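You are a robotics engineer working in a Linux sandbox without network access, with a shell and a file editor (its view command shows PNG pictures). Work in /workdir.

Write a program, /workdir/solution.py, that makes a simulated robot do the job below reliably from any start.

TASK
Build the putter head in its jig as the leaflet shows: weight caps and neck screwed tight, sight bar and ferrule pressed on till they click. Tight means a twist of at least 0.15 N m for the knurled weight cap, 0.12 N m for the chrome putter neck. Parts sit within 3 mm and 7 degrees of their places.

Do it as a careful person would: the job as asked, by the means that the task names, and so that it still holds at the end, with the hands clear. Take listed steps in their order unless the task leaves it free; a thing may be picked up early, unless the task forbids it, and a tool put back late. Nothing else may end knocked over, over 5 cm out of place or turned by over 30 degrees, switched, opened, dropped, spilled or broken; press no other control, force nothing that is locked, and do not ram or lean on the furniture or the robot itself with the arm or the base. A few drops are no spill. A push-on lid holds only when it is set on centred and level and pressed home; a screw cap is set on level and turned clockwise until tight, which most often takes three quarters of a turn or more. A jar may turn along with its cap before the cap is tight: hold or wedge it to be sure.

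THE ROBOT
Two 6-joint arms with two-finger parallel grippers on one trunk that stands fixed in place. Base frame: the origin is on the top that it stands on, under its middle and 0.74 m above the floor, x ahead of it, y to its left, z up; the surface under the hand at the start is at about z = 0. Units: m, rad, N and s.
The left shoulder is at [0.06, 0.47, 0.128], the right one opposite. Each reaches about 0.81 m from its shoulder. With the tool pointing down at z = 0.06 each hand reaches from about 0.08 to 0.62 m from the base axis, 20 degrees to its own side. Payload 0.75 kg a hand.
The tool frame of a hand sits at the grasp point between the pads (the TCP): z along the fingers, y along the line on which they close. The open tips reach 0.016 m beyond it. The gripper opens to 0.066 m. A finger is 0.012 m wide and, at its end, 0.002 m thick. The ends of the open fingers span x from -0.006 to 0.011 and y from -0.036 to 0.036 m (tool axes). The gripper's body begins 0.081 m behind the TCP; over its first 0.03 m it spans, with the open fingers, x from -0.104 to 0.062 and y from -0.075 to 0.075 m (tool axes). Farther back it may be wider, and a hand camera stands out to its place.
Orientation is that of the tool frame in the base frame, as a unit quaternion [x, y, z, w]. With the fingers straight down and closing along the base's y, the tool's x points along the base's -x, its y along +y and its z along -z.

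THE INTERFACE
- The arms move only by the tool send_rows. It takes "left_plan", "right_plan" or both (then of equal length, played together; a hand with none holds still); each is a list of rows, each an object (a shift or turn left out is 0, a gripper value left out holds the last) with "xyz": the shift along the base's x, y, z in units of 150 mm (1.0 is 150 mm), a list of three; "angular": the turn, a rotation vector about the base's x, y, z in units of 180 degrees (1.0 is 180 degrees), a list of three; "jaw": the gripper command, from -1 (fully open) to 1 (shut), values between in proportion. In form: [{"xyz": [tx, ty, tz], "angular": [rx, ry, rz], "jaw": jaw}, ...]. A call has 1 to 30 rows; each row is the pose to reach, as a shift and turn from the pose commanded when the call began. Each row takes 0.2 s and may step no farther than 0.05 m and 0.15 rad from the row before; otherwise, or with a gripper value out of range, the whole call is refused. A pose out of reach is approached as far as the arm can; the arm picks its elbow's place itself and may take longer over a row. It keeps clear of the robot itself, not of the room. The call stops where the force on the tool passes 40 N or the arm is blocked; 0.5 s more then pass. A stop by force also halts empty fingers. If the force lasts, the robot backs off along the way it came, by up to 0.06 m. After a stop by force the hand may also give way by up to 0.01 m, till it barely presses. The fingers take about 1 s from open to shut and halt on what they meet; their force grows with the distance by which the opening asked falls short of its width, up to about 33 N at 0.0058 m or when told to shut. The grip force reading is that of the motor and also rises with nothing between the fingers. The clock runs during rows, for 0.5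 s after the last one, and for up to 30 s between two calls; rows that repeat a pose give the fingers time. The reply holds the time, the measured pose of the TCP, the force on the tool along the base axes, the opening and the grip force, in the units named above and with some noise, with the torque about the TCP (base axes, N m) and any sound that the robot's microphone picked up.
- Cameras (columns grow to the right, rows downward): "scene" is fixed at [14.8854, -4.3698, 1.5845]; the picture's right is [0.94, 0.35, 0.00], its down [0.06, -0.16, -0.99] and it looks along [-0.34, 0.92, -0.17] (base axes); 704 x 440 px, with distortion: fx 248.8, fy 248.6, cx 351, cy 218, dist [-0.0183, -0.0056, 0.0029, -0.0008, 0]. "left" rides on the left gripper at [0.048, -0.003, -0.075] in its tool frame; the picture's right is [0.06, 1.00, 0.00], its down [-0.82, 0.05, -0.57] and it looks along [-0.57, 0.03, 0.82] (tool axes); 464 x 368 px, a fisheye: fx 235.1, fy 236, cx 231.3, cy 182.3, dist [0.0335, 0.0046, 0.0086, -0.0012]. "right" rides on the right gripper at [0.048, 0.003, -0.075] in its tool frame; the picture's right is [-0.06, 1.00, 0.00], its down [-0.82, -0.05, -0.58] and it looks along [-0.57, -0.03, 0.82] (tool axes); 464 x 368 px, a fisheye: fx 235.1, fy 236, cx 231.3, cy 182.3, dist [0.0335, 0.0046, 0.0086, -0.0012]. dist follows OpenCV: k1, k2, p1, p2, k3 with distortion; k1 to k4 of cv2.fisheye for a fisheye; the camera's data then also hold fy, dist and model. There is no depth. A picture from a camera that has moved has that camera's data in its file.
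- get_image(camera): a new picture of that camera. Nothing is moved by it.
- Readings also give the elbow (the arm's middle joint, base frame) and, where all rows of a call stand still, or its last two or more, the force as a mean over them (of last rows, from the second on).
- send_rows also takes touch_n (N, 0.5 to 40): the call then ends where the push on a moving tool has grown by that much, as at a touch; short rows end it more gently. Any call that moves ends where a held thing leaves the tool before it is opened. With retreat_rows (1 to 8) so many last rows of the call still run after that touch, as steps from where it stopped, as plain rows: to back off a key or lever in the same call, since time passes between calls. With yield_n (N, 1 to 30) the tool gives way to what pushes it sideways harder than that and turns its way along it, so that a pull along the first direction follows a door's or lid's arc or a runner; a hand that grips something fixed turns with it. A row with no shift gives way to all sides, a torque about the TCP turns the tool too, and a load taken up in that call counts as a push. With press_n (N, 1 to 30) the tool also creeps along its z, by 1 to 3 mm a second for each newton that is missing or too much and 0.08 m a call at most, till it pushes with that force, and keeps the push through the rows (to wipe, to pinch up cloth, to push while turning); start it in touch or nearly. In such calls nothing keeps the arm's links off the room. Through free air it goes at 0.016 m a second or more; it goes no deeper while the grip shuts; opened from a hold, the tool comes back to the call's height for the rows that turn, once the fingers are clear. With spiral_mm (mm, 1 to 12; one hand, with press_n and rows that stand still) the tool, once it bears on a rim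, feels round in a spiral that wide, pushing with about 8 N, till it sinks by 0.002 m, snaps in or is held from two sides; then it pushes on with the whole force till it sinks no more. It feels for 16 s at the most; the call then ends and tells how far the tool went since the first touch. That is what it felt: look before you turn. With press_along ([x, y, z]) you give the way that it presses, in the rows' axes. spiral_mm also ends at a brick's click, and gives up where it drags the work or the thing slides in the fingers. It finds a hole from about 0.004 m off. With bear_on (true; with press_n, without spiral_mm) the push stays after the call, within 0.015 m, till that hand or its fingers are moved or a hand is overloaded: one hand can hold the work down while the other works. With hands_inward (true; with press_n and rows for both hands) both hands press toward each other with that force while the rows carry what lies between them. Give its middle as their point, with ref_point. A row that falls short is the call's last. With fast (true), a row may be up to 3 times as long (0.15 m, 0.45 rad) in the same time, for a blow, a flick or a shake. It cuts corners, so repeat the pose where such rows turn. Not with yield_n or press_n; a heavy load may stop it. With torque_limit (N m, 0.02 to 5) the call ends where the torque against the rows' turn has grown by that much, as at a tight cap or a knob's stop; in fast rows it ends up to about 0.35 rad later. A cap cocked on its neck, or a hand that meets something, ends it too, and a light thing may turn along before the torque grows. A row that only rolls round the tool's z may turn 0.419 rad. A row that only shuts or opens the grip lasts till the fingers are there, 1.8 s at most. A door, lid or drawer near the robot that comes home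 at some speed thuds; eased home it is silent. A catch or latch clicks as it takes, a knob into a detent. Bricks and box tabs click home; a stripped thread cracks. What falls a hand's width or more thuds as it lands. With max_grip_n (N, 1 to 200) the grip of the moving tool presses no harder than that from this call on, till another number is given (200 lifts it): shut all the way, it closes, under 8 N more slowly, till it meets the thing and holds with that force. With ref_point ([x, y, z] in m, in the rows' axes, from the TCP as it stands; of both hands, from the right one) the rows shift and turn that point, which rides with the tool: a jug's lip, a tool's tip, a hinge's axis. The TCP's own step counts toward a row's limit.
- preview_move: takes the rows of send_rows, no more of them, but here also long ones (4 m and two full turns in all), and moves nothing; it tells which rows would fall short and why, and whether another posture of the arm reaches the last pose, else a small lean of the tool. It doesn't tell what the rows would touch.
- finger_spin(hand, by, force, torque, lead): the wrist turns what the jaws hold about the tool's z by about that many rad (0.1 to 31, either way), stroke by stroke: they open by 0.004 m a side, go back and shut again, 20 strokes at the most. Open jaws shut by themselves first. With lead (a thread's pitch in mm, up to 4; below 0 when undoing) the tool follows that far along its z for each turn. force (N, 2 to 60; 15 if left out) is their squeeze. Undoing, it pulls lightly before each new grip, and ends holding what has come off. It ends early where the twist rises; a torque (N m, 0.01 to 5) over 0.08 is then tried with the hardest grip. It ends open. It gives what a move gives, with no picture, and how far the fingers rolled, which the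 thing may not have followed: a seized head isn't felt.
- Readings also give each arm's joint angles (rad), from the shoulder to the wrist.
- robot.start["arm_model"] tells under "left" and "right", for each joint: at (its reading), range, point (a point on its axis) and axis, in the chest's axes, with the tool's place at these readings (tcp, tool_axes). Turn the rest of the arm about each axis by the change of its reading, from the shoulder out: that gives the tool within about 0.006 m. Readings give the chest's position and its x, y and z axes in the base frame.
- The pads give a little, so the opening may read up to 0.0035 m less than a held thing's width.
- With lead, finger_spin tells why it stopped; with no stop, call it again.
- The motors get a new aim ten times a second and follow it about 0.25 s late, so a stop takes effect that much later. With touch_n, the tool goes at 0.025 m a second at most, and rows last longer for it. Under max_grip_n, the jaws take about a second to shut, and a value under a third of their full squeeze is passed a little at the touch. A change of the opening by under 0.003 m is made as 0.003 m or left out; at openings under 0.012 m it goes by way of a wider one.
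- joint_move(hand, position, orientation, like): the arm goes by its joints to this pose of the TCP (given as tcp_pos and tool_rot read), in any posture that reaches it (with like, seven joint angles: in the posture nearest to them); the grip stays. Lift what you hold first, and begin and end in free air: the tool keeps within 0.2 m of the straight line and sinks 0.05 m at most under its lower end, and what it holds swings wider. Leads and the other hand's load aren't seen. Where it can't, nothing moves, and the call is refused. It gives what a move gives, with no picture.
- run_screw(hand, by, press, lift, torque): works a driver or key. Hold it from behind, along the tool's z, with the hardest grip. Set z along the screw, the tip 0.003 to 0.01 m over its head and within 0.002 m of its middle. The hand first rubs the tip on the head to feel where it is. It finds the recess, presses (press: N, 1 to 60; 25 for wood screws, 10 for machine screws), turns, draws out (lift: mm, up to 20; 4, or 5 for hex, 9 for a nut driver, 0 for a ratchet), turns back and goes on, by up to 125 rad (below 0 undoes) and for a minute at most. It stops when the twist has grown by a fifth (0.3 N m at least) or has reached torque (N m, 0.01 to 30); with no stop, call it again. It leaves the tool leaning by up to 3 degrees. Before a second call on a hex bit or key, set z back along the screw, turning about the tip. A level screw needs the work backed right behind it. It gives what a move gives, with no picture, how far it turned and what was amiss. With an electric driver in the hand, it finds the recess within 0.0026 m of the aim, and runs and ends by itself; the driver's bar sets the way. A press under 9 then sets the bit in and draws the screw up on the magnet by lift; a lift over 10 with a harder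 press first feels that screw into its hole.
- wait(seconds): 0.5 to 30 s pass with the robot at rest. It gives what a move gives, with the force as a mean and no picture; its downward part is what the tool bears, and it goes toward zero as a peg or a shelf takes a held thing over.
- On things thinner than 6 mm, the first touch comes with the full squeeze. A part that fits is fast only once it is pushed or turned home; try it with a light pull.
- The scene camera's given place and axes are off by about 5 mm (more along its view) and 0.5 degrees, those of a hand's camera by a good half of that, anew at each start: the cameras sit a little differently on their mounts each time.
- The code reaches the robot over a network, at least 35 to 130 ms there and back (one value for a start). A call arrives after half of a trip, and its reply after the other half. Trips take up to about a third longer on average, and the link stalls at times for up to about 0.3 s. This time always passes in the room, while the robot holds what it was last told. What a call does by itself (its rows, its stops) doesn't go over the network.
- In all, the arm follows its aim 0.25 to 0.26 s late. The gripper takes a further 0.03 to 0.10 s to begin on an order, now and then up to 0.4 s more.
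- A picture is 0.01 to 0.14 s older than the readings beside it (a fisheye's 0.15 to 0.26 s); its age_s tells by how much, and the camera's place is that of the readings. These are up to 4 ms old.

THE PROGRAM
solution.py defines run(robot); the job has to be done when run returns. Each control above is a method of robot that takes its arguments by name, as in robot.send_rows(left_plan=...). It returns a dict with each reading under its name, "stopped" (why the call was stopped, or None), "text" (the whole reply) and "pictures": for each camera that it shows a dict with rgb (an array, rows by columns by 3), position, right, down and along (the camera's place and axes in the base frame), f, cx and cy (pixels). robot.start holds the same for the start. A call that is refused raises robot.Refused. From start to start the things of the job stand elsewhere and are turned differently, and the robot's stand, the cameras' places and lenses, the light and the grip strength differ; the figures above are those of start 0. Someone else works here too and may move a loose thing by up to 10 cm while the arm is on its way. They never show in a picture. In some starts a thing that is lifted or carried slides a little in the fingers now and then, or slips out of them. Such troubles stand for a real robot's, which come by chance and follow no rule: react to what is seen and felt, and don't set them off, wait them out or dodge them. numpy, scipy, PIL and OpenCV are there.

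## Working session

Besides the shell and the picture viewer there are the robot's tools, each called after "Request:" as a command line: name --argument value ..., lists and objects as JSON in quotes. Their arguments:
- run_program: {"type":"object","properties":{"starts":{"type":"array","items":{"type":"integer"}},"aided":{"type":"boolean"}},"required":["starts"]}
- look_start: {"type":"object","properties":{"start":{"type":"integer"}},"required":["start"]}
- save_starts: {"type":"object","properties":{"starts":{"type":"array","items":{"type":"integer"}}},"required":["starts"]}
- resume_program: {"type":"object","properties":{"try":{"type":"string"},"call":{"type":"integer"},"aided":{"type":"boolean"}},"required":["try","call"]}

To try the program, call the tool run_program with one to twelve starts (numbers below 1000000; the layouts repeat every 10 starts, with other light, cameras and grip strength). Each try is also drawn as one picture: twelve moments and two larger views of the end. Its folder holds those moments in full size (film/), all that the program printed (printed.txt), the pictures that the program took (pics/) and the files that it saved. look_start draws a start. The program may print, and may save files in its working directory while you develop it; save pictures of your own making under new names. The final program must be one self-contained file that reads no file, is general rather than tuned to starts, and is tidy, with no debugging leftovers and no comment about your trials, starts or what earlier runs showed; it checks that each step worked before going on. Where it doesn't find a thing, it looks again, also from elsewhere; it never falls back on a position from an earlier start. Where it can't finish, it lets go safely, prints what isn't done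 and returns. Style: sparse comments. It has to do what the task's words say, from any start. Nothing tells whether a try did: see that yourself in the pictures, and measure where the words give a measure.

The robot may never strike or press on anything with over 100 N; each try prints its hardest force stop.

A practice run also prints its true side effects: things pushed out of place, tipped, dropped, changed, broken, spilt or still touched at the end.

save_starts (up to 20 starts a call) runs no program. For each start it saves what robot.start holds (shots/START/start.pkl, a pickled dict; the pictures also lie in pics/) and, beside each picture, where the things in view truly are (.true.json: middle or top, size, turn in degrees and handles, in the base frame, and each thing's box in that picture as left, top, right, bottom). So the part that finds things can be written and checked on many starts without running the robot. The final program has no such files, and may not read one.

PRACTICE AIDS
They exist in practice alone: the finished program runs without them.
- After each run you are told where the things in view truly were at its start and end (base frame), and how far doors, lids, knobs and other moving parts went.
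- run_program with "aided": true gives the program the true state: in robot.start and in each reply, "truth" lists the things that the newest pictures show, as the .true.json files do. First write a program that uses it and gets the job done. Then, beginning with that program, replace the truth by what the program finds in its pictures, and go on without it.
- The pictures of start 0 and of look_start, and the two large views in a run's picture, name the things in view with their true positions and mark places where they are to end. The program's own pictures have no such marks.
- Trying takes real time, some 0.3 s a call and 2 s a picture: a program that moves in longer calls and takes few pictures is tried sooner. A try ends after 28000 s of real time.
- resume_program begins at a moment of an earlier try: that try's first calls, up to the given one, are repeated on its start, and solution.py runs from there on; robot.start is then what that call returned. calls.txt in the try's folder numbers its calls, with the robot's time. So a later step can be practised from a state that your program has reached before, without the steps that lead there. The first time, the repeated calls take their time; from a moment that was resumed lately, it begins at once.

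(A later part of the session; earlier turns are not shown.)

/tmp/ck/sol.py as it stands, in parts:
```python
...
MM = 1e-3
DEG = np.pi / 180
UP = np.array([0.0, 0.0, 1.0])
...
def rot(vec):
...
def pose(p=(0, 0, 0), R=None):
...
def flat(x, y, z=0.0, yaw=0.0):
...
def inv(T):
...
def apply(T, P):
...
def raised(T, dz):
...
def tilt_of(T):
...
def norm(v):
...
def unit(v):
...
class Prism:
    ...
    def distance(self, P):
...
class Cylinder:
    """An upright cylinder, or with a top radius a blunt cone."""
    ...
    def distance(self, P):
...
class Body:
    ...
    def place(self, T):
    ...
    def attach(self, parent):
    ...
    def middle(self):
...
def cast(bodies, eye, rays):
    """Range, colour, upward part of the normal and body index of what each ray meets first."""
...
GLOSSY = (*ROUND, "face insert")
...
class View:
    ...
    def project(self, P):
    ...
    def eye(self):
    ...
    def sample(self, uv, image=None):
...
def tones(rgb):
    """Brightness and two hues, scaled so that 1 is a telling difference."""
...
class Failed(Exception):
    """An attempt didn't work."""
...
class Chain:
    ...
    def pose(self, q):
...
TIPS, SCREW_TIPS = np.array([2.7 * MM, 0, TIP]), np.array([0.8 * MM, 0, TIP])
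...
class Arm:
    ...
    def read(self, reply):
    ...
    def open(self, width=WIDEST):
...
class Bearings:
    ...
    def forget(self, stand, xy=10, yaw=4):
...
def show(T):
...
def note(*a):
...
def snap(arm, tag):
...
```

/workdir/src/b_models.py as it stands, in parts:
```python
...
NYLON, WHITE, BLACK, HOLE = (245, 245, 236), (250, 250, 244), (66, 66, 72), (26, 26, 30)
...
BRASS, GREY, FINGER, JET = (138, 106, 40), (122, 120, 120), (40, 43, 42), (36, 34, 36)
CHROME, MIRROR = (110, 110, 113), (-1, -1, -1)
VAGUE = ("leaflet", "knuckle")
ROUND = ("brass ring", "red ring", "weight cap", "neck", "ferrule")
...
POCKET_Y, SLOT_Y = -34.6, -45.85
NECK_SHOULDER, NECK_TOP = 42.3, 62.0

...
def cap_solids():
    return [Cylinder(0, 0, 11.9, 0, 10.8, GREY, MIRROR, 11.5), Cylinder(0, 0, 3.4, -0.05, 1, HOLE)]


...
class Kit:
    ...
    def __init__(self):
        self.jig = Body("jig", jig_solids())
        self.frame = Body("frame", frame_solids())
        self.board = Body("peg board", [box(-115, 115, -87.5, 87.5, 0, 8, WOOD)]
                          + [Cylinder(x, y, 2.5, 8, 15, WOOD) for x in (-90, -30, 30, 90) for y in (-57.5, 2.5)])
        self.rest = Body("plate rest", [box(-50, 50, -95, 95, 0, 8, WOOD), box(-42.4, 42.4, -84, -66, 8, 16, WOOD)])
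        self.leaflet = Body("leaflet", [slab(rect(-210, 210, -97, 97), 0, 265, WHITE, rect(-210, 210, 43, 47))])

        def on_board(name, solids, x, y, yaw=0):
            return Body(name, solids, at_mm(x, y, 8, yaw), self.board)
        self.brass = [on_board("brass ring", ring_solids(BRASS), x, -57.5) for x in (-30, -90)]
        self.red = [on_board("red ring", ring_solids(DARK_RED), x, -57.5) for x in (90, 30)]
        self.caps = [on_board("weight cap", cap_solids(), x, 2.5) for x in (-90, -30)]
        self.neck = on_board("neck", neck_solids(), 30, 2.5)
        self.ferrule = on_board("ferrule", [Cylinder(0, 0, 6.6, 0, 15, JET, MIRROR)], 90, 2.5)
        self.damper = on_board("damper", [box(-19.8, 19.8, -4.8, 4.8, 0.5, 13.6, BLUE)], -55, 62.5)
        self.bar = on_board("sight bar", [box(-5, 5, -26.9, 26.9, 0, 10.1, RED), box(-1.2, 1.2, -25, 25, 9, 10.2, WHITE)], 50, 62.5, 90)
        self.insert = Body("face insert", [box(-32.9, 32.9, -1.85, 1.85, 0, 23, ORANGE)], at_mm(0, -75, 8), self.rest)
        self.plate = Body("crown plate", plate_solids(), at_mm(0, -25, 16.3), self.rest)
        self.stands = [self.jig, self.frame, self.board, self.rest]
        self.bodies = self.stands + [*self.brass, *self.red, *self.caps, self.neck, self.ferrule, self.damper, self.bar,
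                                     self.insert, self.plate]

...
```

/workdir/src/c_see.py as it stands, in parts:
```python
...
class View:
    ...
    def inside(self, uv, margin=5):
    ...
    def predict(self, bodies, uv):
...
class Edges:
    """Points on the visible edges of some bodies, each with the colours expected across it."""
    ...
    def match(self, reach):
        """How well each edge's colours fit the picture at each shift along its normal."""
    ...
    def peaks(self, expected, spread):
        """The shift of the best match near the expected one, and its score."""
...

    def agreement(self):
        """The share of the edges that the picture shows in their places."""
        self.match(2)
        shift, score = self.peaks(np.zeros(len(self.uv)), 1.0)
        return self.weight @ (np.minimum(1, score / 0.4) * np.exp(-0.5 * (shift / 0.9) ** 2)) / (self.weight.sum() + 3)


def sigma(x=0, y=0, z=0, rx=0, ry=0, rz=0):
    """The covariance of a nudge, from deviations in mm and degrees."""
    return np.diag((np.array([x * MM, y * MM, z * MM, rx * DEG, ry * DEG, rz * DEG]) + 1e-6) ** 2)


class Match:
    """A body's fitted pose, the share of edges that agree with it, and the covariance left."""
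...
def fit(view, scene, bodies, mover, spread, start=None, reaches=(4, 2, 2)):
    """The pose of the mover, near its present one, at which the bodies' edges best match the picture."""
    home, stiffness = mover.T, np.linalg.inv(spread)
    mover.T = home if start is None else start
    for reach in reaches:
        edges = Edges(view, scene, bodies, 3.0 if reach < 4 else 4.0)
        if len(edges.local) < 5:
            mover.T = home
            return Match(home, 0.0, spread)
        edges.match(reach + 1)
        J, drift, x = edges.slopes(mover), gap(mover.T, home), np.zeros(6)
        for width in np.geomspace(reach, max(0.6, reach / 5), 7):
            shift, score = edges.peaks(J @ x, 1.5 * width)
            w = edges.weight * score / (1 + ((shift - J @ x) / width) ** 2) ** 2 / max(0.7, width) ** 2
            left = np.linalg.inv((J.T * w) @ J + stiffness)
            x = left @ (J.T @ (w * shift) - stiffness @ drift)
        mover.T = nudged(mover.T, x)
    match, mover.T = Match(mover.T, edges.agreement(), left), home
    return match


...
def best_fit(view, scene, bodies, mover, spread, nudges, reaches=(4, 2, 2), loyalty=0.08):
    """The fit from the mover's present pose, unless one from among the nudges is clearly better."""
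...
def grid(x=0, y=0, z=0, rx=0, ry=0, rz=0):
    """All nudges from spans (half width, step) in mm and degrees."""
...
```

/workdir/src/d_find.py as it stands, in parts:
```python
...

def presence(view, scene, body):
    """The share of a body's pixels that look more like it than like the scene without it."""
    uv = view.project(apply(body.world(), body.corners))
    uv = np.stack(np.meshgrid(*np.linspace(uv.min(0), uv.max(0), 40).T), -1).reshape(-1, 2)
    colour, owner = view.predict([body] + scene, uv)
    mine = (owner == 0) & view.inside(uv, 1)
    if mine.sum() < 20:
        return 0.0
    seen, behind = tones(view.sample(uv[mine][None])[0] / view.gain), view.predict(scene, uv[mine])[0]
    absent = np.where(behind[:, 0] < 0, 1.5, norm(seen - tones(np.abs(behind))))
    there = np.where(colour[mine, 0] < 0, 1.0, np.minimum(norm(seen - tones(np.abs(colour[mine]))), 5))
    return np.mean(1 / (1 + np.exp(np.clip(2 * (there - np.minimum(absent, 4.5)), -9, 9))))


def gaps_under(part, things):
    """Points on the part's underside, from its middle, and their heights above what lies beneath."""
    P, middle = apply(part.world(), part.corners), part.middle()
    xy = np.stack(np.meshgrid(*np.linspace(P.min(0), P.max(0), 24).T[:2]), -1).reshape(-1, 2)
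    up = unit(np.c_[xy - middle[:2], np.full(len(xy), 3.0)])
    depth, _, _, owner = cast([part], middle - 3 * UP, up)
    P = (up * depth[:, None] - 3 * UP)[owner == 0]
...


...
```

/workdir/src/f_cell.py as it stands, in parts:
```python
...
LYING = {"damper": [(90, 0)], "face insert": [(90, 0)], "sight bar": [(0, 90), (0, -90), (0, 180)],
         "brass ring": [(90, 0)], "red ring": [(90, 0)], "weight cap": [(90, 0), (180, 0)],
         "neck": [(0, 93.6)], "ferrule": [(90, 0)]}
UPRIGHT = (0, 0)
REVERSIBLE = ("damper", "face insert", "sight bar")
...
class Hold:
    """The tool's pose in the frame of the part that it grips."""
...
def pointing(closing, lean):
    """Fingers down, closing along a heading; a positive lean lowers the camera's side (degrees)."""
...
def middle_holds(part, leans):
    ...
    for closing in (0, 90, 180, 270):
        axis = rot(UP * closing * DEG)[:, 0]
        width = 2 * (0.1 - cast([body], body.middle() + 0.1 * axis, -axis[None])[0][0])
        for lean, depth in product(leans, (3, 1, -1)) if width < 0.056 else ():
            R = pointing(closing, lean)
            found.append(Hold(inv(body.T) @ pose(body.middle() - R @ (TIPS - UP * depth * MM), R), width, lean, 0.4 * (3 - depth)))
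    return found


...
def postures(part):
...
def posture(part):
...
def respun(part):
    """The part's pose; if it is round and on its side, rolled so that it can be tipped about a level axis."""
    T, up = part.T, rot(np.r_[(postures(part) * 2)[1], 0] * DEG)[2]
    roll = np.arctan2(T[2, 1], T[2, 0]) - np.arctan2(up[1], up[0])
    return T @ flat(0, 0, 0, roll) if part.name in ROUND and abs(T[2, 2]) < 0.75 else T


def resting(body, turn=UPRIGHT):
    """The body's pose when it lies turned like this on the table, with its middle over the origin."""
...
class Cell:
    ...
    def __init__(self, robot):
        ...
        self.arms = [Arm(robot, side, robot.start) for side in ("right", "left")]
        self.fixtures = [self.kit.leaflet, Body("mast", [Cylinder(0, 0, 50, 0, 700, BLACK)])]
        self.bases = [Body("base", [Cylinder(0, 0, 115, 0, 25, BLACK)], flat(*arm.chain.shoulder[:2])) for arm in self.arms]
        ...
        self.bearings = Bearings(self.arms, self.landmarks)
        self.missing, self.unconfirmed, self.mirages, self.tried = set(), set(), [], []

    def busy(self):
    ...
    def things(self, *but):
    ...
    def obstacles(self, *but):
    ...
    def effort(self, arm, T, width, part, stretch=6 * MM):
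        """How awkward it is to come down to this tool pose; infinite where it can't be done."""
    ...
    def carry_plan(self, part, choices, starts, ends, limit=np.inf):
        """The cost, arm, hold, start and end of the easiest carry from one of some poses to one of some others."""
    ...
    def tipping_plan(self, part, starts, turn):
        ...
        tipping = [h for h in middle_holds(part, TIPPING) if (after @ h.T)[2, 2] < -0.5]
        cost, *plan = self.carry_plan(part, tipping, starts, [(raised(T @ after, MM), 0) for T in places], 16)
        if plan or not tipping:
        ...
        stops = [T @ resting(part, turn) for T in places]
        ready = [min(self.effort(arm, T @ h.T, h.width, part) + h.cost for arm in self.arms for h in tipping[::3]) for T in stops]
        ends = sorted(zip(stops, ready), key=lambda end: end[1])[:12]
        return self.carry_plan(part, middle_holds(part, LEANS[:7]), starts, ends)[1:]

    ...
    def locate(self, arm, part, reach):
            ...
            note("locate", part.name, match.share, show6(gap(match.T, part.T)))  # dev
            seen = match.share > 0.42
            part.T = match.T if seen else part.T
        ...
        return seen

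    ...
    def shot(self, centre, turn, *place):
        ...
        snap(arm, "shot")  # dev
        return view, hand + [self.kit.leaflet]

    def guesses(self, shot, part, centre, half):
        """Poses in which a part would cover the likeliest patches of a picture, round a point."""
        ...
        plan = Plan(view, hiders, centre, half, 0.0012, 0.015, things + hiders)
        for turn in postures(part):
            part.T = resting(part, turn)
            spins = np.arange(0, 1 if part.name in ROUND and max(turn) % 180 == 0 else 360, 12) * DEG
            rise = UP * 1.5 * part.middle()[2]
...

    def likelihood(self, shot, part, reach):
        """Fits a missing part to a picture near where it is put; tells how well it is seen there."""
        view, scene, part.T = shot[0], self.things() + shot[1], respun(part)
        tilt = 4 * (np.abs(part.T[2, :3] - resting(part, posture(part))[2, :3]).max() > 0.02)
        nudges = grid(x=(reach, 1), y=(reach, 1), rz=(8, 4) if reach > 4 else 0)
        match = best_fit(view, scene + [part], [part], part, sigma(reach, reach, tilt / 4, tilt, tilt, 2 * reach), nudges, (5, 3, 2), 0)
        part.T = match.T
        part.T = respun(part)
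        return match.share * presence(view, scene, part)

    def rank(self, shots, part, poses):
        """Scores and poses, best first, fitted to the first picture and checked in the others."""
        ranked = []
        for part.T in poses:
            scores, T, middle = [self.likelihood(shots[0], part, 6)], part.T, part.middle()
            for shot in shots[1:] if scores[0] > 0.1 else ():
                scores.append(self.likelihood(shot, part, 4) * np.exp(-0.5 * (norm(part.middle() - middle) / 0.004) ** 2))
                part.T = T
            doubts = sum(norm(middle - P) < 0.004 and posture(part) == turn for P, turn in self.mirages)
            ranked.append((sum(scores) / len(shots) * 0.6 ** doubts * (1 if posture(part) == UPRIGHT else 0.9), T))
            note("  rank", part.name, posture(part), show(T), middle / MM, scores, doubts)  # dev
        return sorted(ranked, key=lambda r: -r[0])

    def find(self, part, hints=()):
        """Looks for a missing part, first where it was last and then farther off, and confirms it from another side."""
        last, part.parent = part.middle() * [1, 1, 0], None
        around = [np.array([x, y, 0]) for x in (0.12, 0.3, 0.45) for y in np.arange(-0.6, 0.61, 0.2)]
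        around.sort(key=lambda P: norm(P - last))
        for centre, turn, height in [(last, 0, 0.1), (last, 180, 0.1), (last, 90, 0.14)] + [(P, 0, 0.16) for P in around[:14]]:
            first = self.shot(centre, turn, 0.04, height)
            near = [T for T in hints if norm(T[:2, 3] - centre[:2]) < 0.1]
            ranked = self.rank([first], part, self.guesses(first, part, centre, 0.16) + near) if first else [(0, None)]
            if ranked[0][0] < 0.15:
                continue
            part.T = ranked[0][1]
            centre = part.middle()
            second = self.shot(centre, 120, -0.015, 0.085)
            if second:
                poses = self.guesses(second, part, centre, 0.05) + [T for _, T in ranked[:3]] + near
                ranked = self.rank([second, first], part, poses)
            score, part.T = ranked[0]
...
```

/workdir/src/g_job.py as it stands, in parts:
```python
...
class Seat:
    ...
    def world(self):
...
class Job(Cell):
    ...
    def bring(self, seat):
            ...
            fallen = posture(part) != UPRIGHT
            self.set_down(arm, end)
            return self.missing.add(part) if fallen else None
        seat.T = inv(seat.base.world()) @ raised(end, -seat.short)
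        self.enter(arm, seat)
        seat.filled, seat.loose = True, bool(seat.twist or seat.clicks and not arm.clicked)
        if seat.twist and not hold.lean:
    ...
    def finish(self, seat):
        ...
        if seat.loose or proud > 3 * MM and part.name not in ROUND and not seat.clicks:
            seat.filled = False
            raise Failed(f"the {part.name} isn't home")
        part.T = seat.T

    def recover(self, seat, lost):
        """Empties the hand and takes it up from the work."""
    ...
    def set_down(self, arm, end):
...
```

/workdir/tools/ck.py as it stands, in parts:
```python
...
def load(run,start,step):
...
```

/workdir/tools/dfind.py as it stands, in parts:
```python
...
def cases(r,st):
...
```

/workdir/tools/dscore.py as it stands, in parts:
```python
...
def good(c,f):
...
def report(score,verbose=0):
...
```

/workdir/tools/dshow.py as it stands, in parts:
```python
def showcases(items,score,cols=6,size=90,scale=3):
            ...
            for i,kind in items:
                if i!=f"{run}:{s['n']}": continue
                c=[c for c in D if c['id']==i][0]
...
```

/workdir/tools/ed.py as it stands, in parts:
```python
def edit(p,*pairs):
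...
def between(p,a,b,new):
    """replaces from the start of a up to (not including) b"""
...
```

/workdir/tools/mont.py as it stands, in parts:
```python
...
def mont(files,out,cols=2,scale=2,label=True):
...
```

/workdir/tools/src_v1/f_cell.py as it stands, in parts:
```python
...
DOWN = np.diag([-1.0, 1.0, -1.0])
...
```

View /workdir/view/a.png

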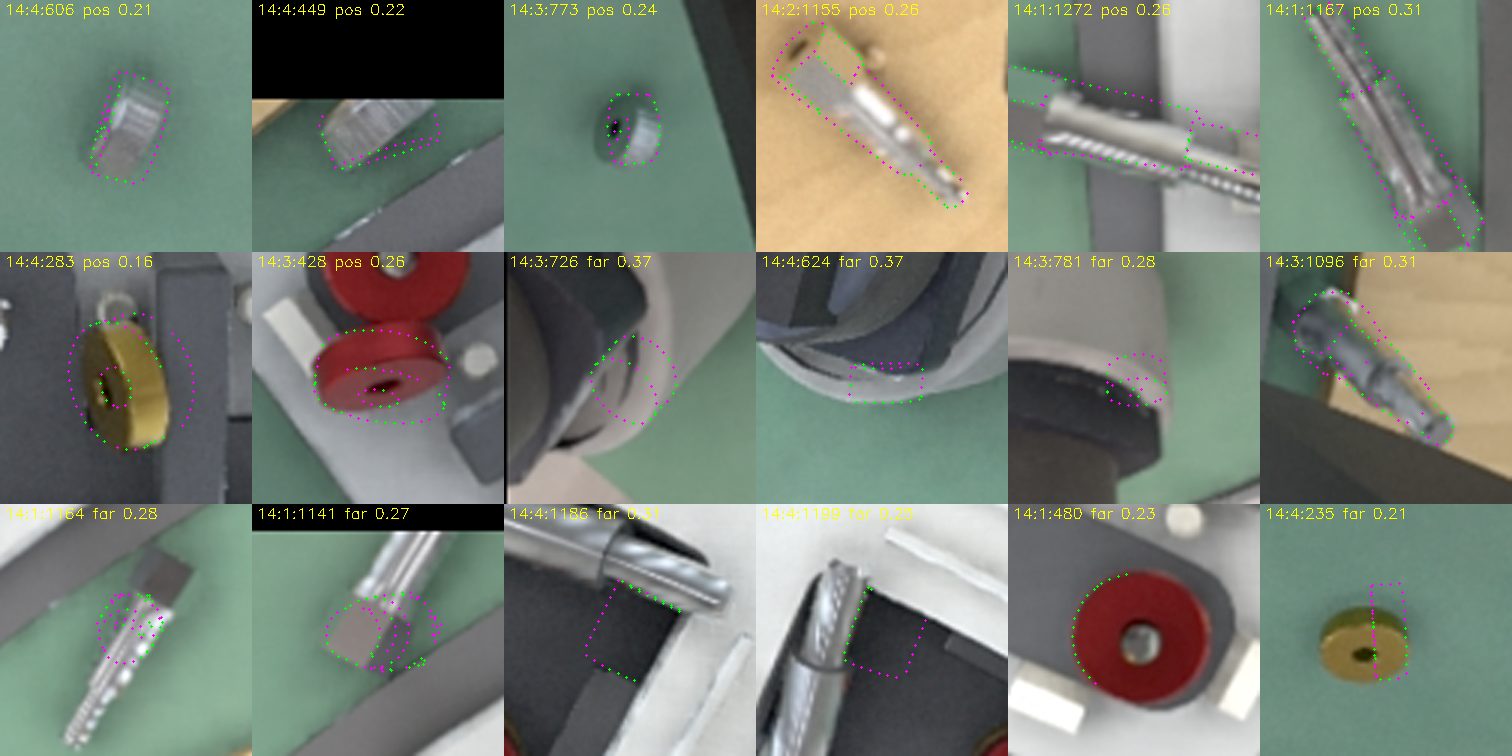

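```bash
cd /workdir && cat > /tmp/t4.py <<'E'
__name__='x';exec(open('/workdir/tools/dfind.py').read())
sys.path.insert(0,'/workdir/tools');from mont import mont
ims=[]
for r,st,ns in ((14,3,(726,781)),(14,4,(624,))):
    for job,seat,s,shot,c in cases(r,st):
        if s['n'] in ns:
            v=shot[0];im=((v.rgb/255)**0.7*255).astype(np.uint8)[...,::-1].copy()
            a=np.linspace(0,2*np.pi,90)
            for rad,z,col in ((50,0,(0,255,255)),(70,0,(255,0,255)),(70,60,(255,255,0))):
                for p in v.project(np.c_[rad*np.cos(a),rad*np.sin(a),z+0*a]*MM): cv2.circle(im,(int(p[0]),int(p[1])),1,col,-1)
            for b in job.bases:
                for p in v.project(np.c_[115*np.cos(a),115*np.sin(a),0*a]*MM+b.T[:3,3]): cv2.circle(im,(int(p[0]),int(p[1])),1,(0,0,255),-1)
            ims.append(im);print(v.eye())
mont(ims,'/workdir/view/a.png',3,1)
E
python3 /tmp/t4.py
```

```text
[ 0.15 -0.04  0.16]
[-0.1   0.18  0.14]
[0.12 0.01 0.23]
```

View /workdir/view/a.png

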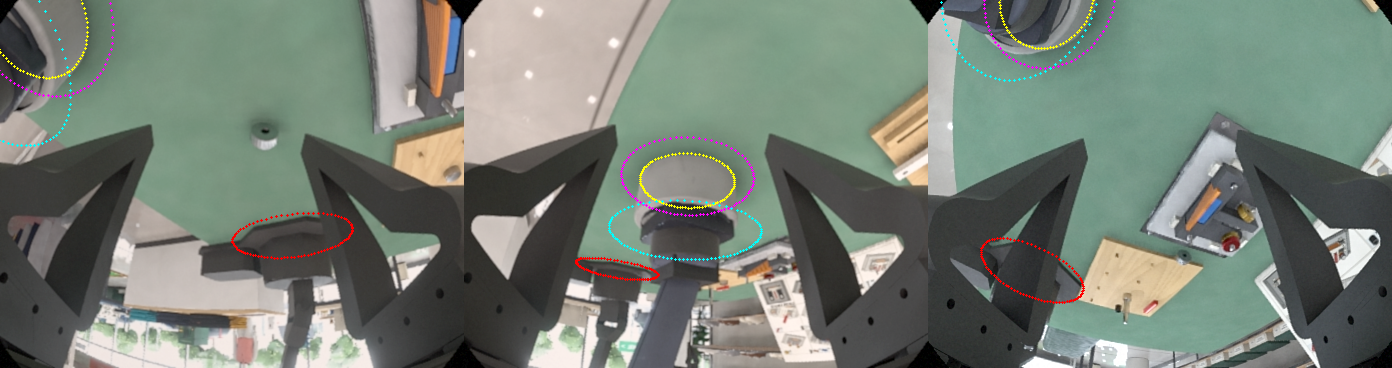

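```bash
cd /workdir && cat > /tmp/t5.py <<'E'
exec(open('/workdir/tools/dscore.py').read())
def like(c,f,m,colour,bw=0.5,off=0.5):
    seen,behind=f['seen'][m],f['behind'][m]
    k=np.array([bw if c['name'] in GLOSSY else 1,1,1])
    absent=np.where(behind[:,0]<0,0.5,norm((seen-tones(np.abs(behind)))));there=norm((seen-tones(colour))*k)
    return 1/(1+np.exp(2*(np.minimum(there,4.5)+off-np.minimum(absent,4.5))))
def new(c,f,ow=0.3,sp=0):
    m=f['mine']&(f['colour'][:,0]>=0)
    if m.sum()<20 or norm(f['mid'][:2])<0.075: return 0
    p=like(c,f,m,f['colour'][m]).mean()
    w=f['w']*np.where(f['old'],ow,1)
    out=~f['alone']&f['ins']&~f['vague']
    spill=like(c,f,out,np.median(f['colour'][m],axis=0)) if out.any() else np.zeros(1)
    spill=(spill>0.6).sum()/f['mine'].sum()
    return (w*~f['old'])@f['ok']/(w.sum()+3)*p*(f['pen']<0.002)/(1+sp*spill)
for sp in (0,1,2):
    print(sp);report(lambda c,f:new(c,f,sp=sp),sp==1)
E
python3 /tmp/t5.py 2>&1 | sed 's/np.float64//g'
```

```text
0
frame        n=7/10/10 pos [0.35 0.37 0.41 0.47] far [0.06 0.05 0.05 0.04 0.04] lost to far 0 to near 0
damper       n=9/31/31 pos [0.75 0.76 0.76 0.79] far [0.54 0.   0.   0.   0.  ] lost to far 0 to near 0
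brass ring   n=18/20/20 pos [0.16 0.2  0.51 0.62] far [0.66 0.55 0.21 0.05 0.  ] lost to far 0 to near 4
red ring     n=26/34/34 pos [0.26 0.61 0.63 0.65] far [0.64 0.62 0.23 0.07 0.04] lost to far 0 to near 0
weight cap   n=81/91/91 pos [0.21 0.29 0.36 0.42] far [0.23 0.22 0.19 0.18 0.17] lost to far 0 to near 0
crown plate  n=7/12/12 pos [0.58 0.61 0.69 0.75] far [0.15 0.11 0.09 0.08 0.08] lost to far 0 to near 0
sight bar    n=8/8/8 pos [0.46 0.51 0.58 0.7 ] far [0.17 0.08 0.06 0.   0.  ] lost to far 0 to near 0
neck         n=14/22/22 pos [0.26 0.28 0.31 0.34] far [0.31 0.28 0.27 0.27 0.25] lost to far 0 to near 1
ferrule      n=22/34/34 pos [0.55 0.58 0.61 0.63] far [0.31 0.25 0.25 0.25 0.23] lost to far 0 to near 0
1
frame        n=7/10/10 pos [0.34 0.37 0.41 0.46] far [0.05 0.05 0.04 0.03 0.03] lost to far 0 to near 0
   low [('14:3:23', (0.34)), ('14:4:21', (0.39)), ('14:2:24', (0.43))] high [('14:2:21', (0.05)), ('14:1:35', (0.05)), ('14:3:23', (0.04))]
damper       n=9/31/31 pos [0.75 0.75 0.76 0.77] far [0.36 0.   0.   0.   0.  ] lost to far 0 to near 0
   low [('14:2:177', (0.75)), ('14:3:78', (0.75)), ('14:3:75', (0.76))] high [('14:4:100', (0.36)), ('14:3:72', (0.0)), ('14:2:159', (0.0))]
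brass ring   n=18/20/20 pos [0.16 0.18 0.5  0.62] far [0.66 0.55 0.14 0.05 0.  ] lost to far 0 to near 3
   low [('14:4:283', (0.16)), ('14:4:280', (0.17)), ('14:4:290', (0.18))] high [('14:1:167', (0.66)), ('14:1:164', (0.55)), ('14:4:235', (0.14))]
red ring     n=26/34/34 pos [0.24 0.61 0.63 0.65] far [0.64 0.62 0.23 0.07 0.04] lost to far 0 to near 1
   low [('14:3:428', (0.24)), ('14:3:431', (0.26)), ('14:1:303', (0.59))] high [('14:2:374', (0.64)), ('14:2:371', (0.62)), ('14:1:480', (0.23))]
weight cap   n=81/91/91 pos [0.21 0.28 0.36 0.42] far [0.15 0.15 0.14 0.13 0.11] lost to far 0 to near 0
   low [('14:4:606', (0.21)), ('14:4:449', (0.21)), ('14:3:773', (0.24))] high [('14:1:728', (0.15)), ('14:4:513', (0.15)), ('14:4:632', (0.14))]
crown plate  n=7/12/12 pos [0.56 0.61 0.69 0.75] far [0.15 0.08 0.06 0.06 0.06] lost to far 0 to near 0
   low [('14:2:981', (0.56)), ('14:1:970', (0.64)), ('14:2:984', (0.74))] high [('14:1:967', (0.15)), ('14:2:1018', (0.08)), ('14:2:1015', (0.06))]
sight bar    n=8/8/8 pos [0.45 0.5  0.58 0.7 ] far [0.15 0.05 0.05 0.   0.  ] lost to far 0 to near 0
   low [('14:4:1106', (0.45)), ('14:4:1109', (0.52)), ('14:3:1062', (0.6))] high [('14:1:1074', (0.15)), ('14:4:1109', (0.05)), ('14:4:1106', (0.05))]
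neck         n=14/22/22 pos [0.19 0.22 0.3  0.34] far [0.29 0.21 0.17 0.17 0.15] lost to far 0 to near 1
   low [('14:1:1272', (0.19)), ('14:4:1136', (0.2)), ('14:2:1155', (0.26))] high [('14:3:1096', (0.29)), ('14:1:1141', (0.21)), ('14:1:1164', (0.17))]
ferrule      n=22/34/34 pos [0.55 0.57 0.61 0.63] far [0.17 0.16 0.15 0.14 0.13] lost to far 0 to near 0
   low [('14:1:1490', (0.55)), ('14:2:1327', (0.57)), ('14:2:1353', (0.57))] high [('14:4:1186', (0.17)), ('14:4:1199', (0.16)), ('14:2:1353', (0.15))]
2
frame        n=7/10/10 pos [0.33 0.36 0.41 0.45] far [0.04 0.04 0.04 0.03 0.03] lost to far 0 to near 0
damper       n=9/31/31 pos [0.73 0.73 0.75 0.75] far [0.27 0.   0.   0.   0.  ] lost to far 0 to near 0
brass ring   n=18/20/20 pos [0.13 0.16 0.5  0.61] far [0.66 0.55 0.11 0.05 0.  ] lost to far 0 to near 1
red ring     n=26/34/34 pos [0.2  0.61 0.63 0.65] far [0.64 0.62 0.23 0.07 0.04] lost to far 0 to near 1
weight cap   n=81/91/91 pos [0.21 0.28 0.36 0.42] far [0.13 0.13 0.11 0.1  0.1 ] lost to far 0 to near 0
crown plate  n=7/12/12 pos [0.55 0.6  0.68 0.75] far [0.15 0.06 0.05 0.05 0.05] lost to far 0 to near 0
sight bar    n=8/8/8 pos [0.44 0.49 0.58 0.7 ] far [0.13 0.04 0.04 0.   0.  ] lost to far 0 to near 0
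neck         n=14/22/22 pos [0.14 0.19 0.29 0.33] far [0.27 0.17 0.13 0.12 0.12] lost to far 0 to near 1
ferrule      n=22/34/34 pos [0.54 0.56 0.6  0.62] far [0.12 0.12 0.12 0.11 0.11] lost to far 0 to near 0
```

```bash
cd /workdir && cat > /tmp/t6.py <<'E'
__name__='x';exec(open('/workdir/tools/dfind.py').read())
sys.path.insert(0,'/workdir/tools');from mont import mont
g={};exec(open('/tmp/t5.py').read().split('for sp in')[0],g)
D={c['id']:c for c in g['D']};R=[]
for r,st in ((14,1),(14,2),(14,3),(14,4)):
    for job,seat,s,shot,c in cases(r,st):
        C=D[f"{r}:{st}:{s['n']}"]
        if seat.part.name!='weight cap': continue
        rows=[f for f in C['rows'] if g['good'](C,f)]
        if not rows: continue
        f=max(rows,key=lambda f:g['new'](C,f,sp=1));part=seat.part;part.T=f['T'];v=shot[0]
        e=apply(inv(part.T),v.eye());top=e[2]>0.005;ang=abs(unit(e-[0,0,0.0108*top])[2])
        a=np.arange(16)*np.pi/8;ring=np.c_[np.cos(a),np.sin(a),0*a]
        P=np.array([ring*rr*MM+[0,0,0.0108*top] for rr in (0.7,1.5,2.2,6.5,8)])
        b=v.sample(v.project(apply(part.T,P))).mean(-1)
        ratio=np.percentile(b[:3],25)/np.percentile(b[3:],25)
        uv=v.project(part.middle()).astype(int);size=56
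        im=np.pad(((v.rgb/255)**0.7*255).astype(np.uint8),((size,size),(size,size),(0,0)))[uv[1]+size//2:uv[1]+size//2+size,uv[0]+size//2:uv[0]+size//2+size,::-1]
        im=cv2.resize(im,None,fx=2,fy=2,interpolation=cv2.INTER_CUBIC);cv2.putText(im,f"{ratio:.2f} a{ang:.1f}",(2,12),0,0.45,(0,255,255),1);cv2.putText(im,f"t{f['ttilt']}",(2,108),0,0.45,(0,255,255),1)
        R.append((ratio,ang,im))
R.sort(key=lambda r:r[0]);mont([r[2] for r in R],'/workdir/view/a.png',12,1)
E
python3 /tmp/t6.py
```

```text
(no output)
```

View /workdir/view/a.png

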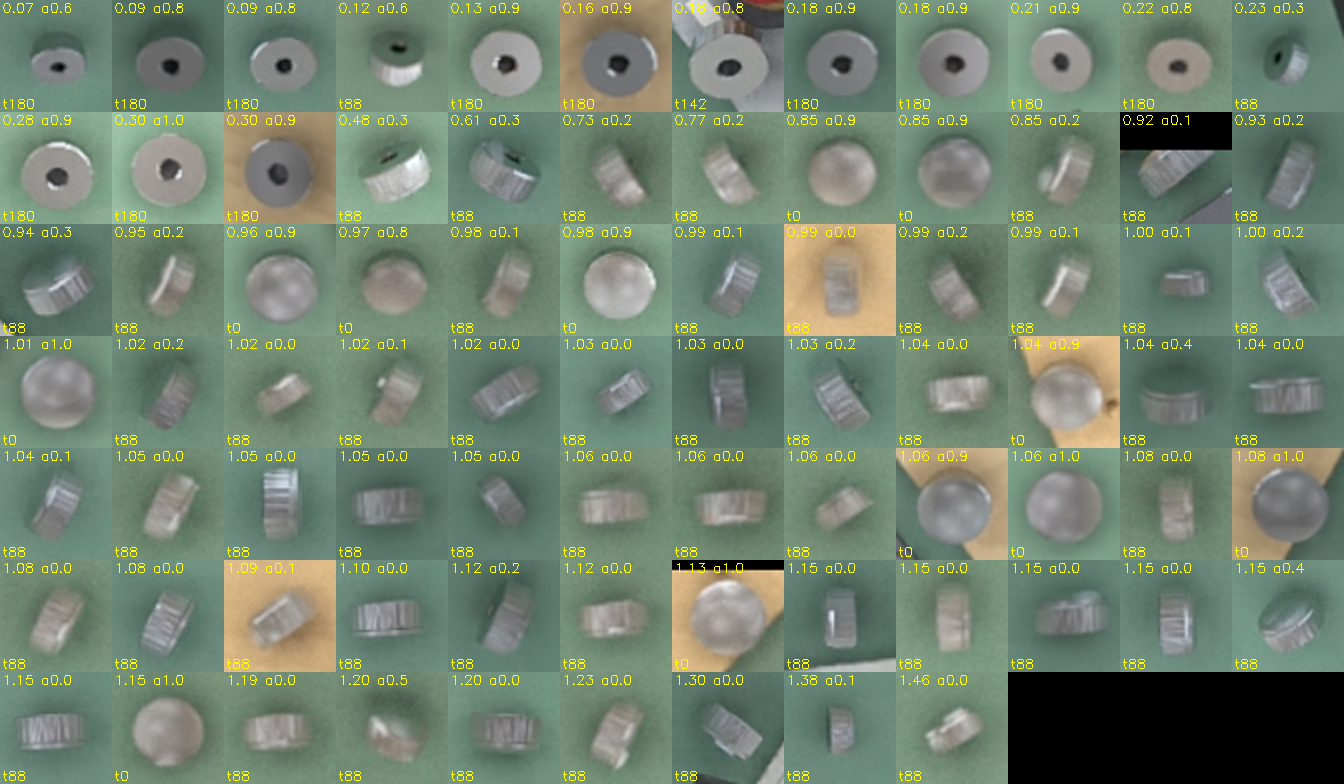

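```bash
cd /workdir && cat > /tmp/e1.py <<'E'
import sys;sys.path.insert(0,'/workdir/tools')
from ed import *
between('src/c_see.py','    def agreement(self):','\n\ndef sigma','''    def shown(self):
        """How well the picture shows each edge in its place."""
        self.match(2)
        shift, score = self.peaks(np.zeros(len(self.uv)), 1.0)
        return np.minimum(1, score / 0.4) * np.exp(-0.5 * (shift / 0.9) ** 2)
''')
edit('src/c_see.py',('Match(mover.T, edges.agreement(), left)','Match(mover.T, edges.shown() @ edges.weight / (edges.weight.sum() + 3), left)'))
between('src/d_find.py','def presence(','def gaps_under','''def new_edges(view, scene, body):
    """The share of a body's edges that the picture shows where the scene without it has none."""
    edges = Edges(view, scene + [body], [body])
    if len(edges.local) < 5:
        return 0.0
    shown = edges.shown()
    a, b, c = (view.predict(scene, edges.uv + s * edges.normal)[0] for s in (-2.5, 0, 2.5))
    old = (norm(a - c) > 8) | (norm(a - b) > 8) | (b[:, 0] < 0)
    return (edges.weight * ~old) @ shown / (edges.weight @ np.where(old, 0.3, 1) + 3)


def new_colours(view, scene, body):
    """The share of a body's pixels that look more like it than like the scene without it; less if more such lie round it."""
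    uv = view.project(apply(body.world(), body.corners))
    pad = 0.25 * np.ptp(uv, axis=0).mean()
    uv = np.stack(np.meshgrid(*np.linspace(uv.min(0) - pad, uv.max(0) + pad, 48).T), -1).reshape(-1, 2)
    (colour, owner), (behind, other) = view.predict([body] + scene, uv), view.predict(scene, uv)
    mine = view.inside(uv, 1) & (owner == 0) & (colour[:, 0] >= 0)
    if mine.sum() < 20:
        return 0.0
    colour[~mine] = np.median(colour[mine], axis=0)
    seen = tones(view.sample(uv[None])[0] / view.gain)
    absent = np.where(behind[:, 0] < 0, 0.5, norm(seen - tones(np.abs(behind))))
    there = norm((seen - tones(colour)) * [0.5 if body.name in GLOSSY else 1, 1, 1])
    like = 1 / (1 + np.exp(2 * (np.minimum(there, 4.5) + 0.5 - np.minimum(absent, 4.5))))
    around = view.inside(uv, 1) & (owner != 0) & ~np.isin(other, [k for k, b in enumerate(scene) if b.name in VAGUE])
    return like[mine].mean() / (1 + (like[around] > 0.6).sum() / (owner == 0).sum())


def wrong_way_round(view, cap):
    """Whether a cap shows its dark hole where its smooth top should be, or the reverse."""
    sight = unit(apply(inv(cap.world()), view.eye()))[2]
    a = np.arange(16) * np.pi / 8
    P = np.array([np.c_[r * np.cos(a), r * np.sin(a), 0 * a + CAP_TOP * (sight > 0)] for r in (0.7, 1.5, 2.2, 6.5, 8)]) * MM
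    bright = view.sample(view.project(apply(cap.world(), P))).mean(-1)
    return abs(sight) > 0.3 and (np.percentile(bright[:3], 25) < 0.65 * np.percentile(bright[3:], 25)) == (sight > 0)


''')
edit('src/b_models.py',('VAGUE = ("leaflet", "knuckle")','VAGUE = ("leaflet", "knuckle", "mast", "base")'),
 ('NECK_SHOULDER, NECK_TOP = 42.3, 62.0','CAP_TOP, NECK_SHOULDER, NECK_TOP, FERRULE_TOP = 10.8, 42.3, 62.0, 15.0'),
 ('Cylinder(0, 0, 11.9, 0, 10.8, GREY','Cylinder(0, 0, 11.9, 0, CAP_TOP, GREY'),
 ('Cylinder(0, 0, 6.6, 0, 15, JET','Cylinder(0, 0, 6.6, 0, FERRULE_TOP, JET'))
edit('src/f_cell.py',
 ('"ferrule": [(90, 0)]}\n','"ferrule": [(90, 0), (180, 0)]}\nLEANING = {"brass ring": [(45, 0)], "red ring": [(45, 0)], "weight cap": [(45, 0), (135, 0)]}\n'
  '# How well the parts that are hard to make out show at best, where others reach 1.\nFAINT = {"frame": 0.7, "weight cap": 0.55, "neck": 0.5}\n'),
 ('Cylinder(0, 0, 50, 0, 700, BLACK)','Cylinder(0, 0, 57, 0, 700, BLACK)'),
 ('self.missing, self.unconfirmed, self.mirages, self.tried = set(), set(), [], []','self.missing, self.unconfirmed, self.strays, self.mirages, self.tried = set(), set(), set(), [], []'),
 ('''        width = 2 * (0.1 - cast([body], body.middle() + 0.1 * axis, -axis[None])[0][0])
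        for lean, depth in product(leans, (3, 1, -1)) if width < 0.056 else ():
            R = pointing(closing, lean)
            found.append(Hold(inv(body.T) @ pose(body.middle() - R @ (TIPS - UP * depth * MM), R), width, lean, 0.4 * (3 - depth)))
''','''        for lean, depth in product(leans, (3, 1, -1, -4, -7)):
            R = pointing(closing, lean)
            width, above = (2 * (0.1 - cast([body], body.middle() + R[:, 2] * d * MM + 0.1 * axis, -axis[None])[0][0])
                            for d in (0, min(0, depth - 2)))
            if width < 0.056 and (depth > -2 or above > 0.96 * width):
                T = pose(body.middle() - R @ (TIPS - UP * depth * MM), R)
                found.append(Hold(inv(body.T) @ T, width, lean, 0.4 * (3 - depth)))
'''),
 ('''    T, up = part.T, rot(np.r_[(postures(part) * 2)[1], 0] * DEG)[2]
    roll = np.arctan2(T[2, 1], T[2, 0]) - np.arctan2(up[1], up[0])
    return T @ flat(0, 0, 0, roll) if part.name in ROUND and abs(T[2, 2]) < 0.75 else T
''','''    T = part.T
    if part.name not in ROUND or abs(T[2, 2]) > 0.95:
        return T
    up = resting(part, LYING[part.name][0])[2]
    return T @ flat(0, 0, 0, np.arctan2(T[2, 1], T[2, 0]) - np.arctan2(up[1], up[0]))
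'''),
 ('''[(raised(T @ after, MM), 0) for T in places], 16)''','''[(raised(T @ after, MM), 4 * norm((T - self.kit.jig.T)[:2, 3])) for T in places], 18)'''),
 ('''        ready = [min(self.effort(arm, T @ h.T, h.width, part) + h.cost for arm in self.arms for h in tipping[::3]) for T in stops]
''','''        ready = [self.carry_plan(part, tipping, [(T, 0)], [(raised(T, 0.02), 0)], 30)[0] for T in stops]
'''),
 ('seen = match.share > 0.42','seen = match.share > (0.42 if tilt_of(part.world()) < 20 * DEG else 0.3)'),
 ('return view, hand + [self.kit.leaflet]','return view, hand + self.fixtures + self.bases'),
 ('''        for turn in postures(part):
            part.T = resting(part, turn)
            spins''','''        for turn in postures(part) + LEANING.get(part.name, []):
            part.T = resting(part, turn)
            spins'''),
)
between('src/f_cell.py','    def likelihood(',None,'''    def likelihood(self, shot, part, reach):
        """Fits a missing part to a picture near where it is put; tells how well it is seen there."""
        view, scene, part.T = shot[0], self.things() + shot[1], respun(part)
        tilt = np.clip(20 * norm(part.T[2, :3] - resting(part, posture(part))[2, :3]) - 0.4, 0, 10)
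        nudges = grid(x=(reach, 1), y=(reach, 1), rz=(8, 4) if reach > 4 else 0)
        spread = sigma(reach, reach, tilt / 4, tilt, tilt, 2 * reach)
        part.T = best_fit(view, scene + [part], [part], part, spread, nudges, (5, 3, 2), 0).T
        part.T = respun(part)
        core = 0.8 * apply(part.T, part.corners) + 0.2 * part.middle()
        if min(b.distance(core).min() for b in self.obstacles()) < -2.5 * MM:
            return 0.0
        score = new_edges(view, scene, part) * new_colours(view, scene, part) / 0.65 / FAINT.get(part.name, 1)
        return score * (0.5 if part in self.kit.caps and wrong_way_round(view, part) else 1)

    def rank(self, shots, part, poses):
        """Scores and poses, best first, fitted to the first picture and checked in the others."""
        ranked = []
        for part.T in poses:
            scores, T, middle = [self.likelihood(shots[0], part, 6)], part.T, part.middle()
            for shot in shots[1:] if scores[0] > 0.2 else ():
                scores.append(self.likelihood(shot, part, 4) * np.exp(-0.5 * (norm(part.middle() - middle) / 0.004) ** 2))
                part.T = T
            doubts = sum(norm(middle - P) < 0.004 and posture(part) == turn for P, turn in self.mirages)
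            ranked.append((sum(scores) / len(shots) * 0.6 ** doubts * (1 - 0.1 * tilt_of(T) / np.pi), T))
            note("  rank", part.name, posture(part), show(T), middle / MM, scores, doubts)  # dev
        return sorted(ranked, key=lambda r: -r[0])

    def find(self, part, hints=()):
        """Looks for a missing part, first where it was last and then farther off, and confirms it from another side."""
        last, part.parent, best = part.middle() * [1, 1, 0], None, (0.28, None)
        around = [np.array([x, y, 0]) for x in (0.12, 0.3, 0.45) for y in np.arange(-0.6, 0.61, 0.2)]
        around.sort(key=lambda P: norm(P - last))
        for centre, turn, height in [(last, 0, 0.1), (last, 180, 0.1), (last, 90, 0.14)] + [(P, 0, 0.16) for P in around[:14]]:
            first = self.shot(centre, turn, 0.04, height)
            near = [T for T in hints if norm(T[:2, 3] - centre[:2]) < 0.1]
            ranked = self.rank([first], part, self.guesses(first, part, centre, 0.16) + near) if first else [(0, None)]
            if ranked[0][0] < 0.28:
                continue
            part.T = ranked[0][1]
            centre = part.middle()
            second = self.shot(centre, 120, -0.015, 0.085)
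            if second:
                poses = self.guesses(second, part, centre, 0.05) + [T for _, T in ranked[:3]] + near
                ranked = self.rank([second, first], part, poses)
            best = max(best, ranked[0], key=lambda r: r[0])
            part.T = ranked[0][1]  # dev
            note("find", part.name, ranked[0][0], posture(part), show(part.T))  # dev
            snap(self.busy(), "find " + part.name)  # dev
            if best[0] > 0.5:
                break
        if best[1] is None:
            part.T = pose(last)
            raise Failed(f"the {part.name} is nowhere to be seen")
        things, part.T = self.things(), best[1]
        under = cast(things, part.middle() + UP, -UP[None])[3][0]
        part.attach(things[under] if under >= 0 else None)
        self.missing.discard(part)
        self.unconfirmed.add(part)
        self.strays.add(part)
        if part in self.landmarks:
            self.bearings.forget(part)
''')
edit('src/g_job.py',
 ('''            self.set_down(arm, end)
            return self.missing.add(part) if fallen else None
''','''            self.set_down(arm, end)
            if fallen and posture(part) == UPRIGHT:
                self.missing.add(part)
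            return
'''),
 ('''            seat.filled = False
            raise Failed(f"the {part.name} isn't home")
''','''            seat.filled = False
            if part is self.kit.ferrule and part in self.strays:  # it looks the same upside down, but then doesn't click
                part.T = part.T @ pose(UP * FERRULE_TOP * MM, DOWN)
            raise Failed(f"the {part.name} isn't home")
'''))
E
python3 /tmp/e1.py && cat > /tmp/t7.py <<'E'
__name__='x';exec(open('/workdir/tools/dfind.py').read())
import time
for a in sys.argv[1:]:
    r,st=map(int,a.split(':'));out=[]
    for job,seat,s,shot,c in cases(r,st):
        part=seat.part;centre=apply(s['tool'],TIPS)*[1,1,0];t=time.process_time()
        shot=(shot[0],shot[1][:4]+job.fixtures+job.bases)
        hints=[raised(seat.world(),h) for h in (0,seat.entry/2)] if norm(seat.world()[:2,3]-centre[:2])<0.12 else []
        R=job.rank([shot],part,job.guesses(shot,part,centre,0.16)+hints);rows=[]
        for sc,part.T in R:
            d=min([(norm(np.array(t_['centre'])+[.003,.002,0]-part.middle()),t_['tilt']) for t_ in c],default=(9,0))
            rows.append((sc,d[0],d[1],tilt_of(part.T)/DEG,part.T.copy()))
        out.append((f"{a}:{s['n']}",part.name,rows,time.process_time()-t))
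    pickle.dump(out,open(f'/tmp/df/{r}_{st}_r.pkl','wb'))
E
(python3 /tmp/t7.py 14:1 14:2 & python3 /tmp/t7.py 14:3 14:4; wait) 2>&1 | tail
```

```text
(no output)
```

```bash
cd /workdir && cat > /tmp/t8.py <<'E'
import pickle,glob,numpy as np
D=sum((pickle.load(open(f,'rb')) for f in sorted(glob.glob('/tmp/df/*_r.pkl'))),[])
for name in dict.fromkeys(d[1] for d in D):
    C=[d for d in D if d[1]==name];good=[];bad=[]
    for i,_,rows,t in C:
        sc,d,tt,tl,T=rows[0]
        fold=(lambda t:min(t,180-t)) if name not in('weight cap','sight bar') else (lambda t:t)
        if d<0.0065 and abs(fold(tt)-fold(tl))<20: good.append(sc)
        elif sc>0.25: bad.append((i,round(sc,2),round(d*1e3),tt,round(tl)))
    print(name,len(C),len(good),np.percentile(good,[0,10,25,50]).round(2),'cpu %.1f'%np.mean([c[3] for c in C]));print('   ',*bad)
E
python3 /tmp/t8.py | sed 's/np.float64//g'
```

```text
frame 10 7 [0.75 0.8  0.89 0.96] cpu 1.6
    ('14:3:20', (0.27), 17, 2, 5) ('14:4:24', (0.45), 11, 8, 0)
damper 31 9 [1.11 1.12 1.14 1.17] cpu 1.3
    ('14:1:93', (0.35), 13, 90, 90)
brass ring 20 18 [0.64 0.82 0.89 0.94] cpu 1.8
    ('14:1:164', (0.84), 87, 69, 0) ('14:1:167', (1.01), 87, 69, 0)
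red ring 34 25 [0.36 0.92 0.96 0.98] cpu 1.7
    ('14:1:480', (0.36), 191, 27, 0) ('14:2:371', (0.96), 168, 0, 0) ('14:2:374', (0.99), 168, 0, 0) ('14:3:431', (0.38), 5, 114, 90)
weight cap 91 82 [0.47 0.74 0.95 1.11] cpu 2.2
    ('14:2:930', (0.27), 218, 88, 0) ('14:3:732', (0.38), 338, 88, 118) ('14:3:781', (0.79), 379, 88, 90) ('14:4:624', (0.42), 111, 88, 90) ('14:4:629', (0.25), 155, 88, 135) ('14:4:632', (0.39), 130, 88, 0)
crown plate 12 7 [0.97 1.01 1.08 1.15] cpu 1.1
    ('14:1:967', (0.27), 17, 11, 15) ('14:2:1012', (0.57), 12, 10, 0) ('14:2:1015', (0.47), 10, 10, 0) ('14:2:1018', (0.67), 8, 10, 0) ('14:2:1021', (0.59), 9, 10, 0)
sight bar 8 6 [0.65 0.66 0.78 1.14] cpu 3.3
    ('14:3:1062', (0.86), 0, 180, 90) ('14:3:1065', (0.94), 0, 180, 90)
neck 22 13 [0.53 0.78 0.89 1.  ] cpu 1.4
    ('14:1:1141', (0.65), 33, 93, 0) ('14:1:1144', (0.25), 138, 93, 94) ('14:1:1157', (0.46), 27, 93, 0) ('14:1:1269', (0.46), 16, 70, 0) ('14:2:1152', (0.26), 216, 93, 94) ('14:4:1136', (0.58), 11, 65, 94)
ferrule 34 22 [0.8  0.88 0.92 0.97] cpu 1.8
    ('14:4:1182', (0.26), 364, 90, 0)
```

```bash
cd /workdir && cat > tools/dshow2.py <<'E'
__name__='x';exec(open('/workdir/tools/dfind.py').read())
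sys.path.insert(0,'/workdir/tools');from mont import mont
D={d[0]:d for f in glob.glob('/tmp/df/*_r.pkl') for d in pickle.load(open(f,'rb'))}
size,scale,cols=map(int,sys.argv[1:4]);items=sys.argv[4:];ims={}
for run in {i.rsplit(':',1)[0] for i in items}:
    for job,seat,s,shot,c in cases(*map(int,run.split(':'))):
        i=f"{run}:{s['n']}"
        if i not in items: continue
        sc,d,tt,tl,T=D[i][2][0];part=seat.part;part.T=T;v=shot[0]
        e=Edges(v,job.things()+shot[1]+[part],[part]);ok=e.shown();uv0=v.project(part.middle()).astype(int)-size//2
        im=np.pad(((v.rgb/255)**0.7*255).astype(np.uint8),((size,size),(size,size),(0,0)))[uv0[1]+size:uv0[1]+2*size,uv0[0]+size:uv0[0]+2*size,::-1]
        im=cv2.resize(im,None,fx=scale,fy=scale,interpolation=cv2.INTER_CUBIC).copy()
        for p,o in zip((e.uv-uv0+0.5)*scale,ok): cv2.circle(im,(int(p[0]),int(p[1])),1,(0,255,0) if o>.5 else (255,0,255),-1)
        cv2.putText(im,f"{i} {sc:.2f} t{tl:.0f}/{tt}",(4,14),0,0.5,(0,255,255),1);ims[i]=im
mont([ims[k] for k in items],'/workdir/view/a.png',cols,1)
E
python3 tools/dshow2.py 130 2 5 14:3:781 14:3:1062 14:3:1065 14:1:1141 14:1:1157 14:1:1269 14:4:1136 14:2:1012 14:2:1018 14:4:24
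```

```text
(no output)
```

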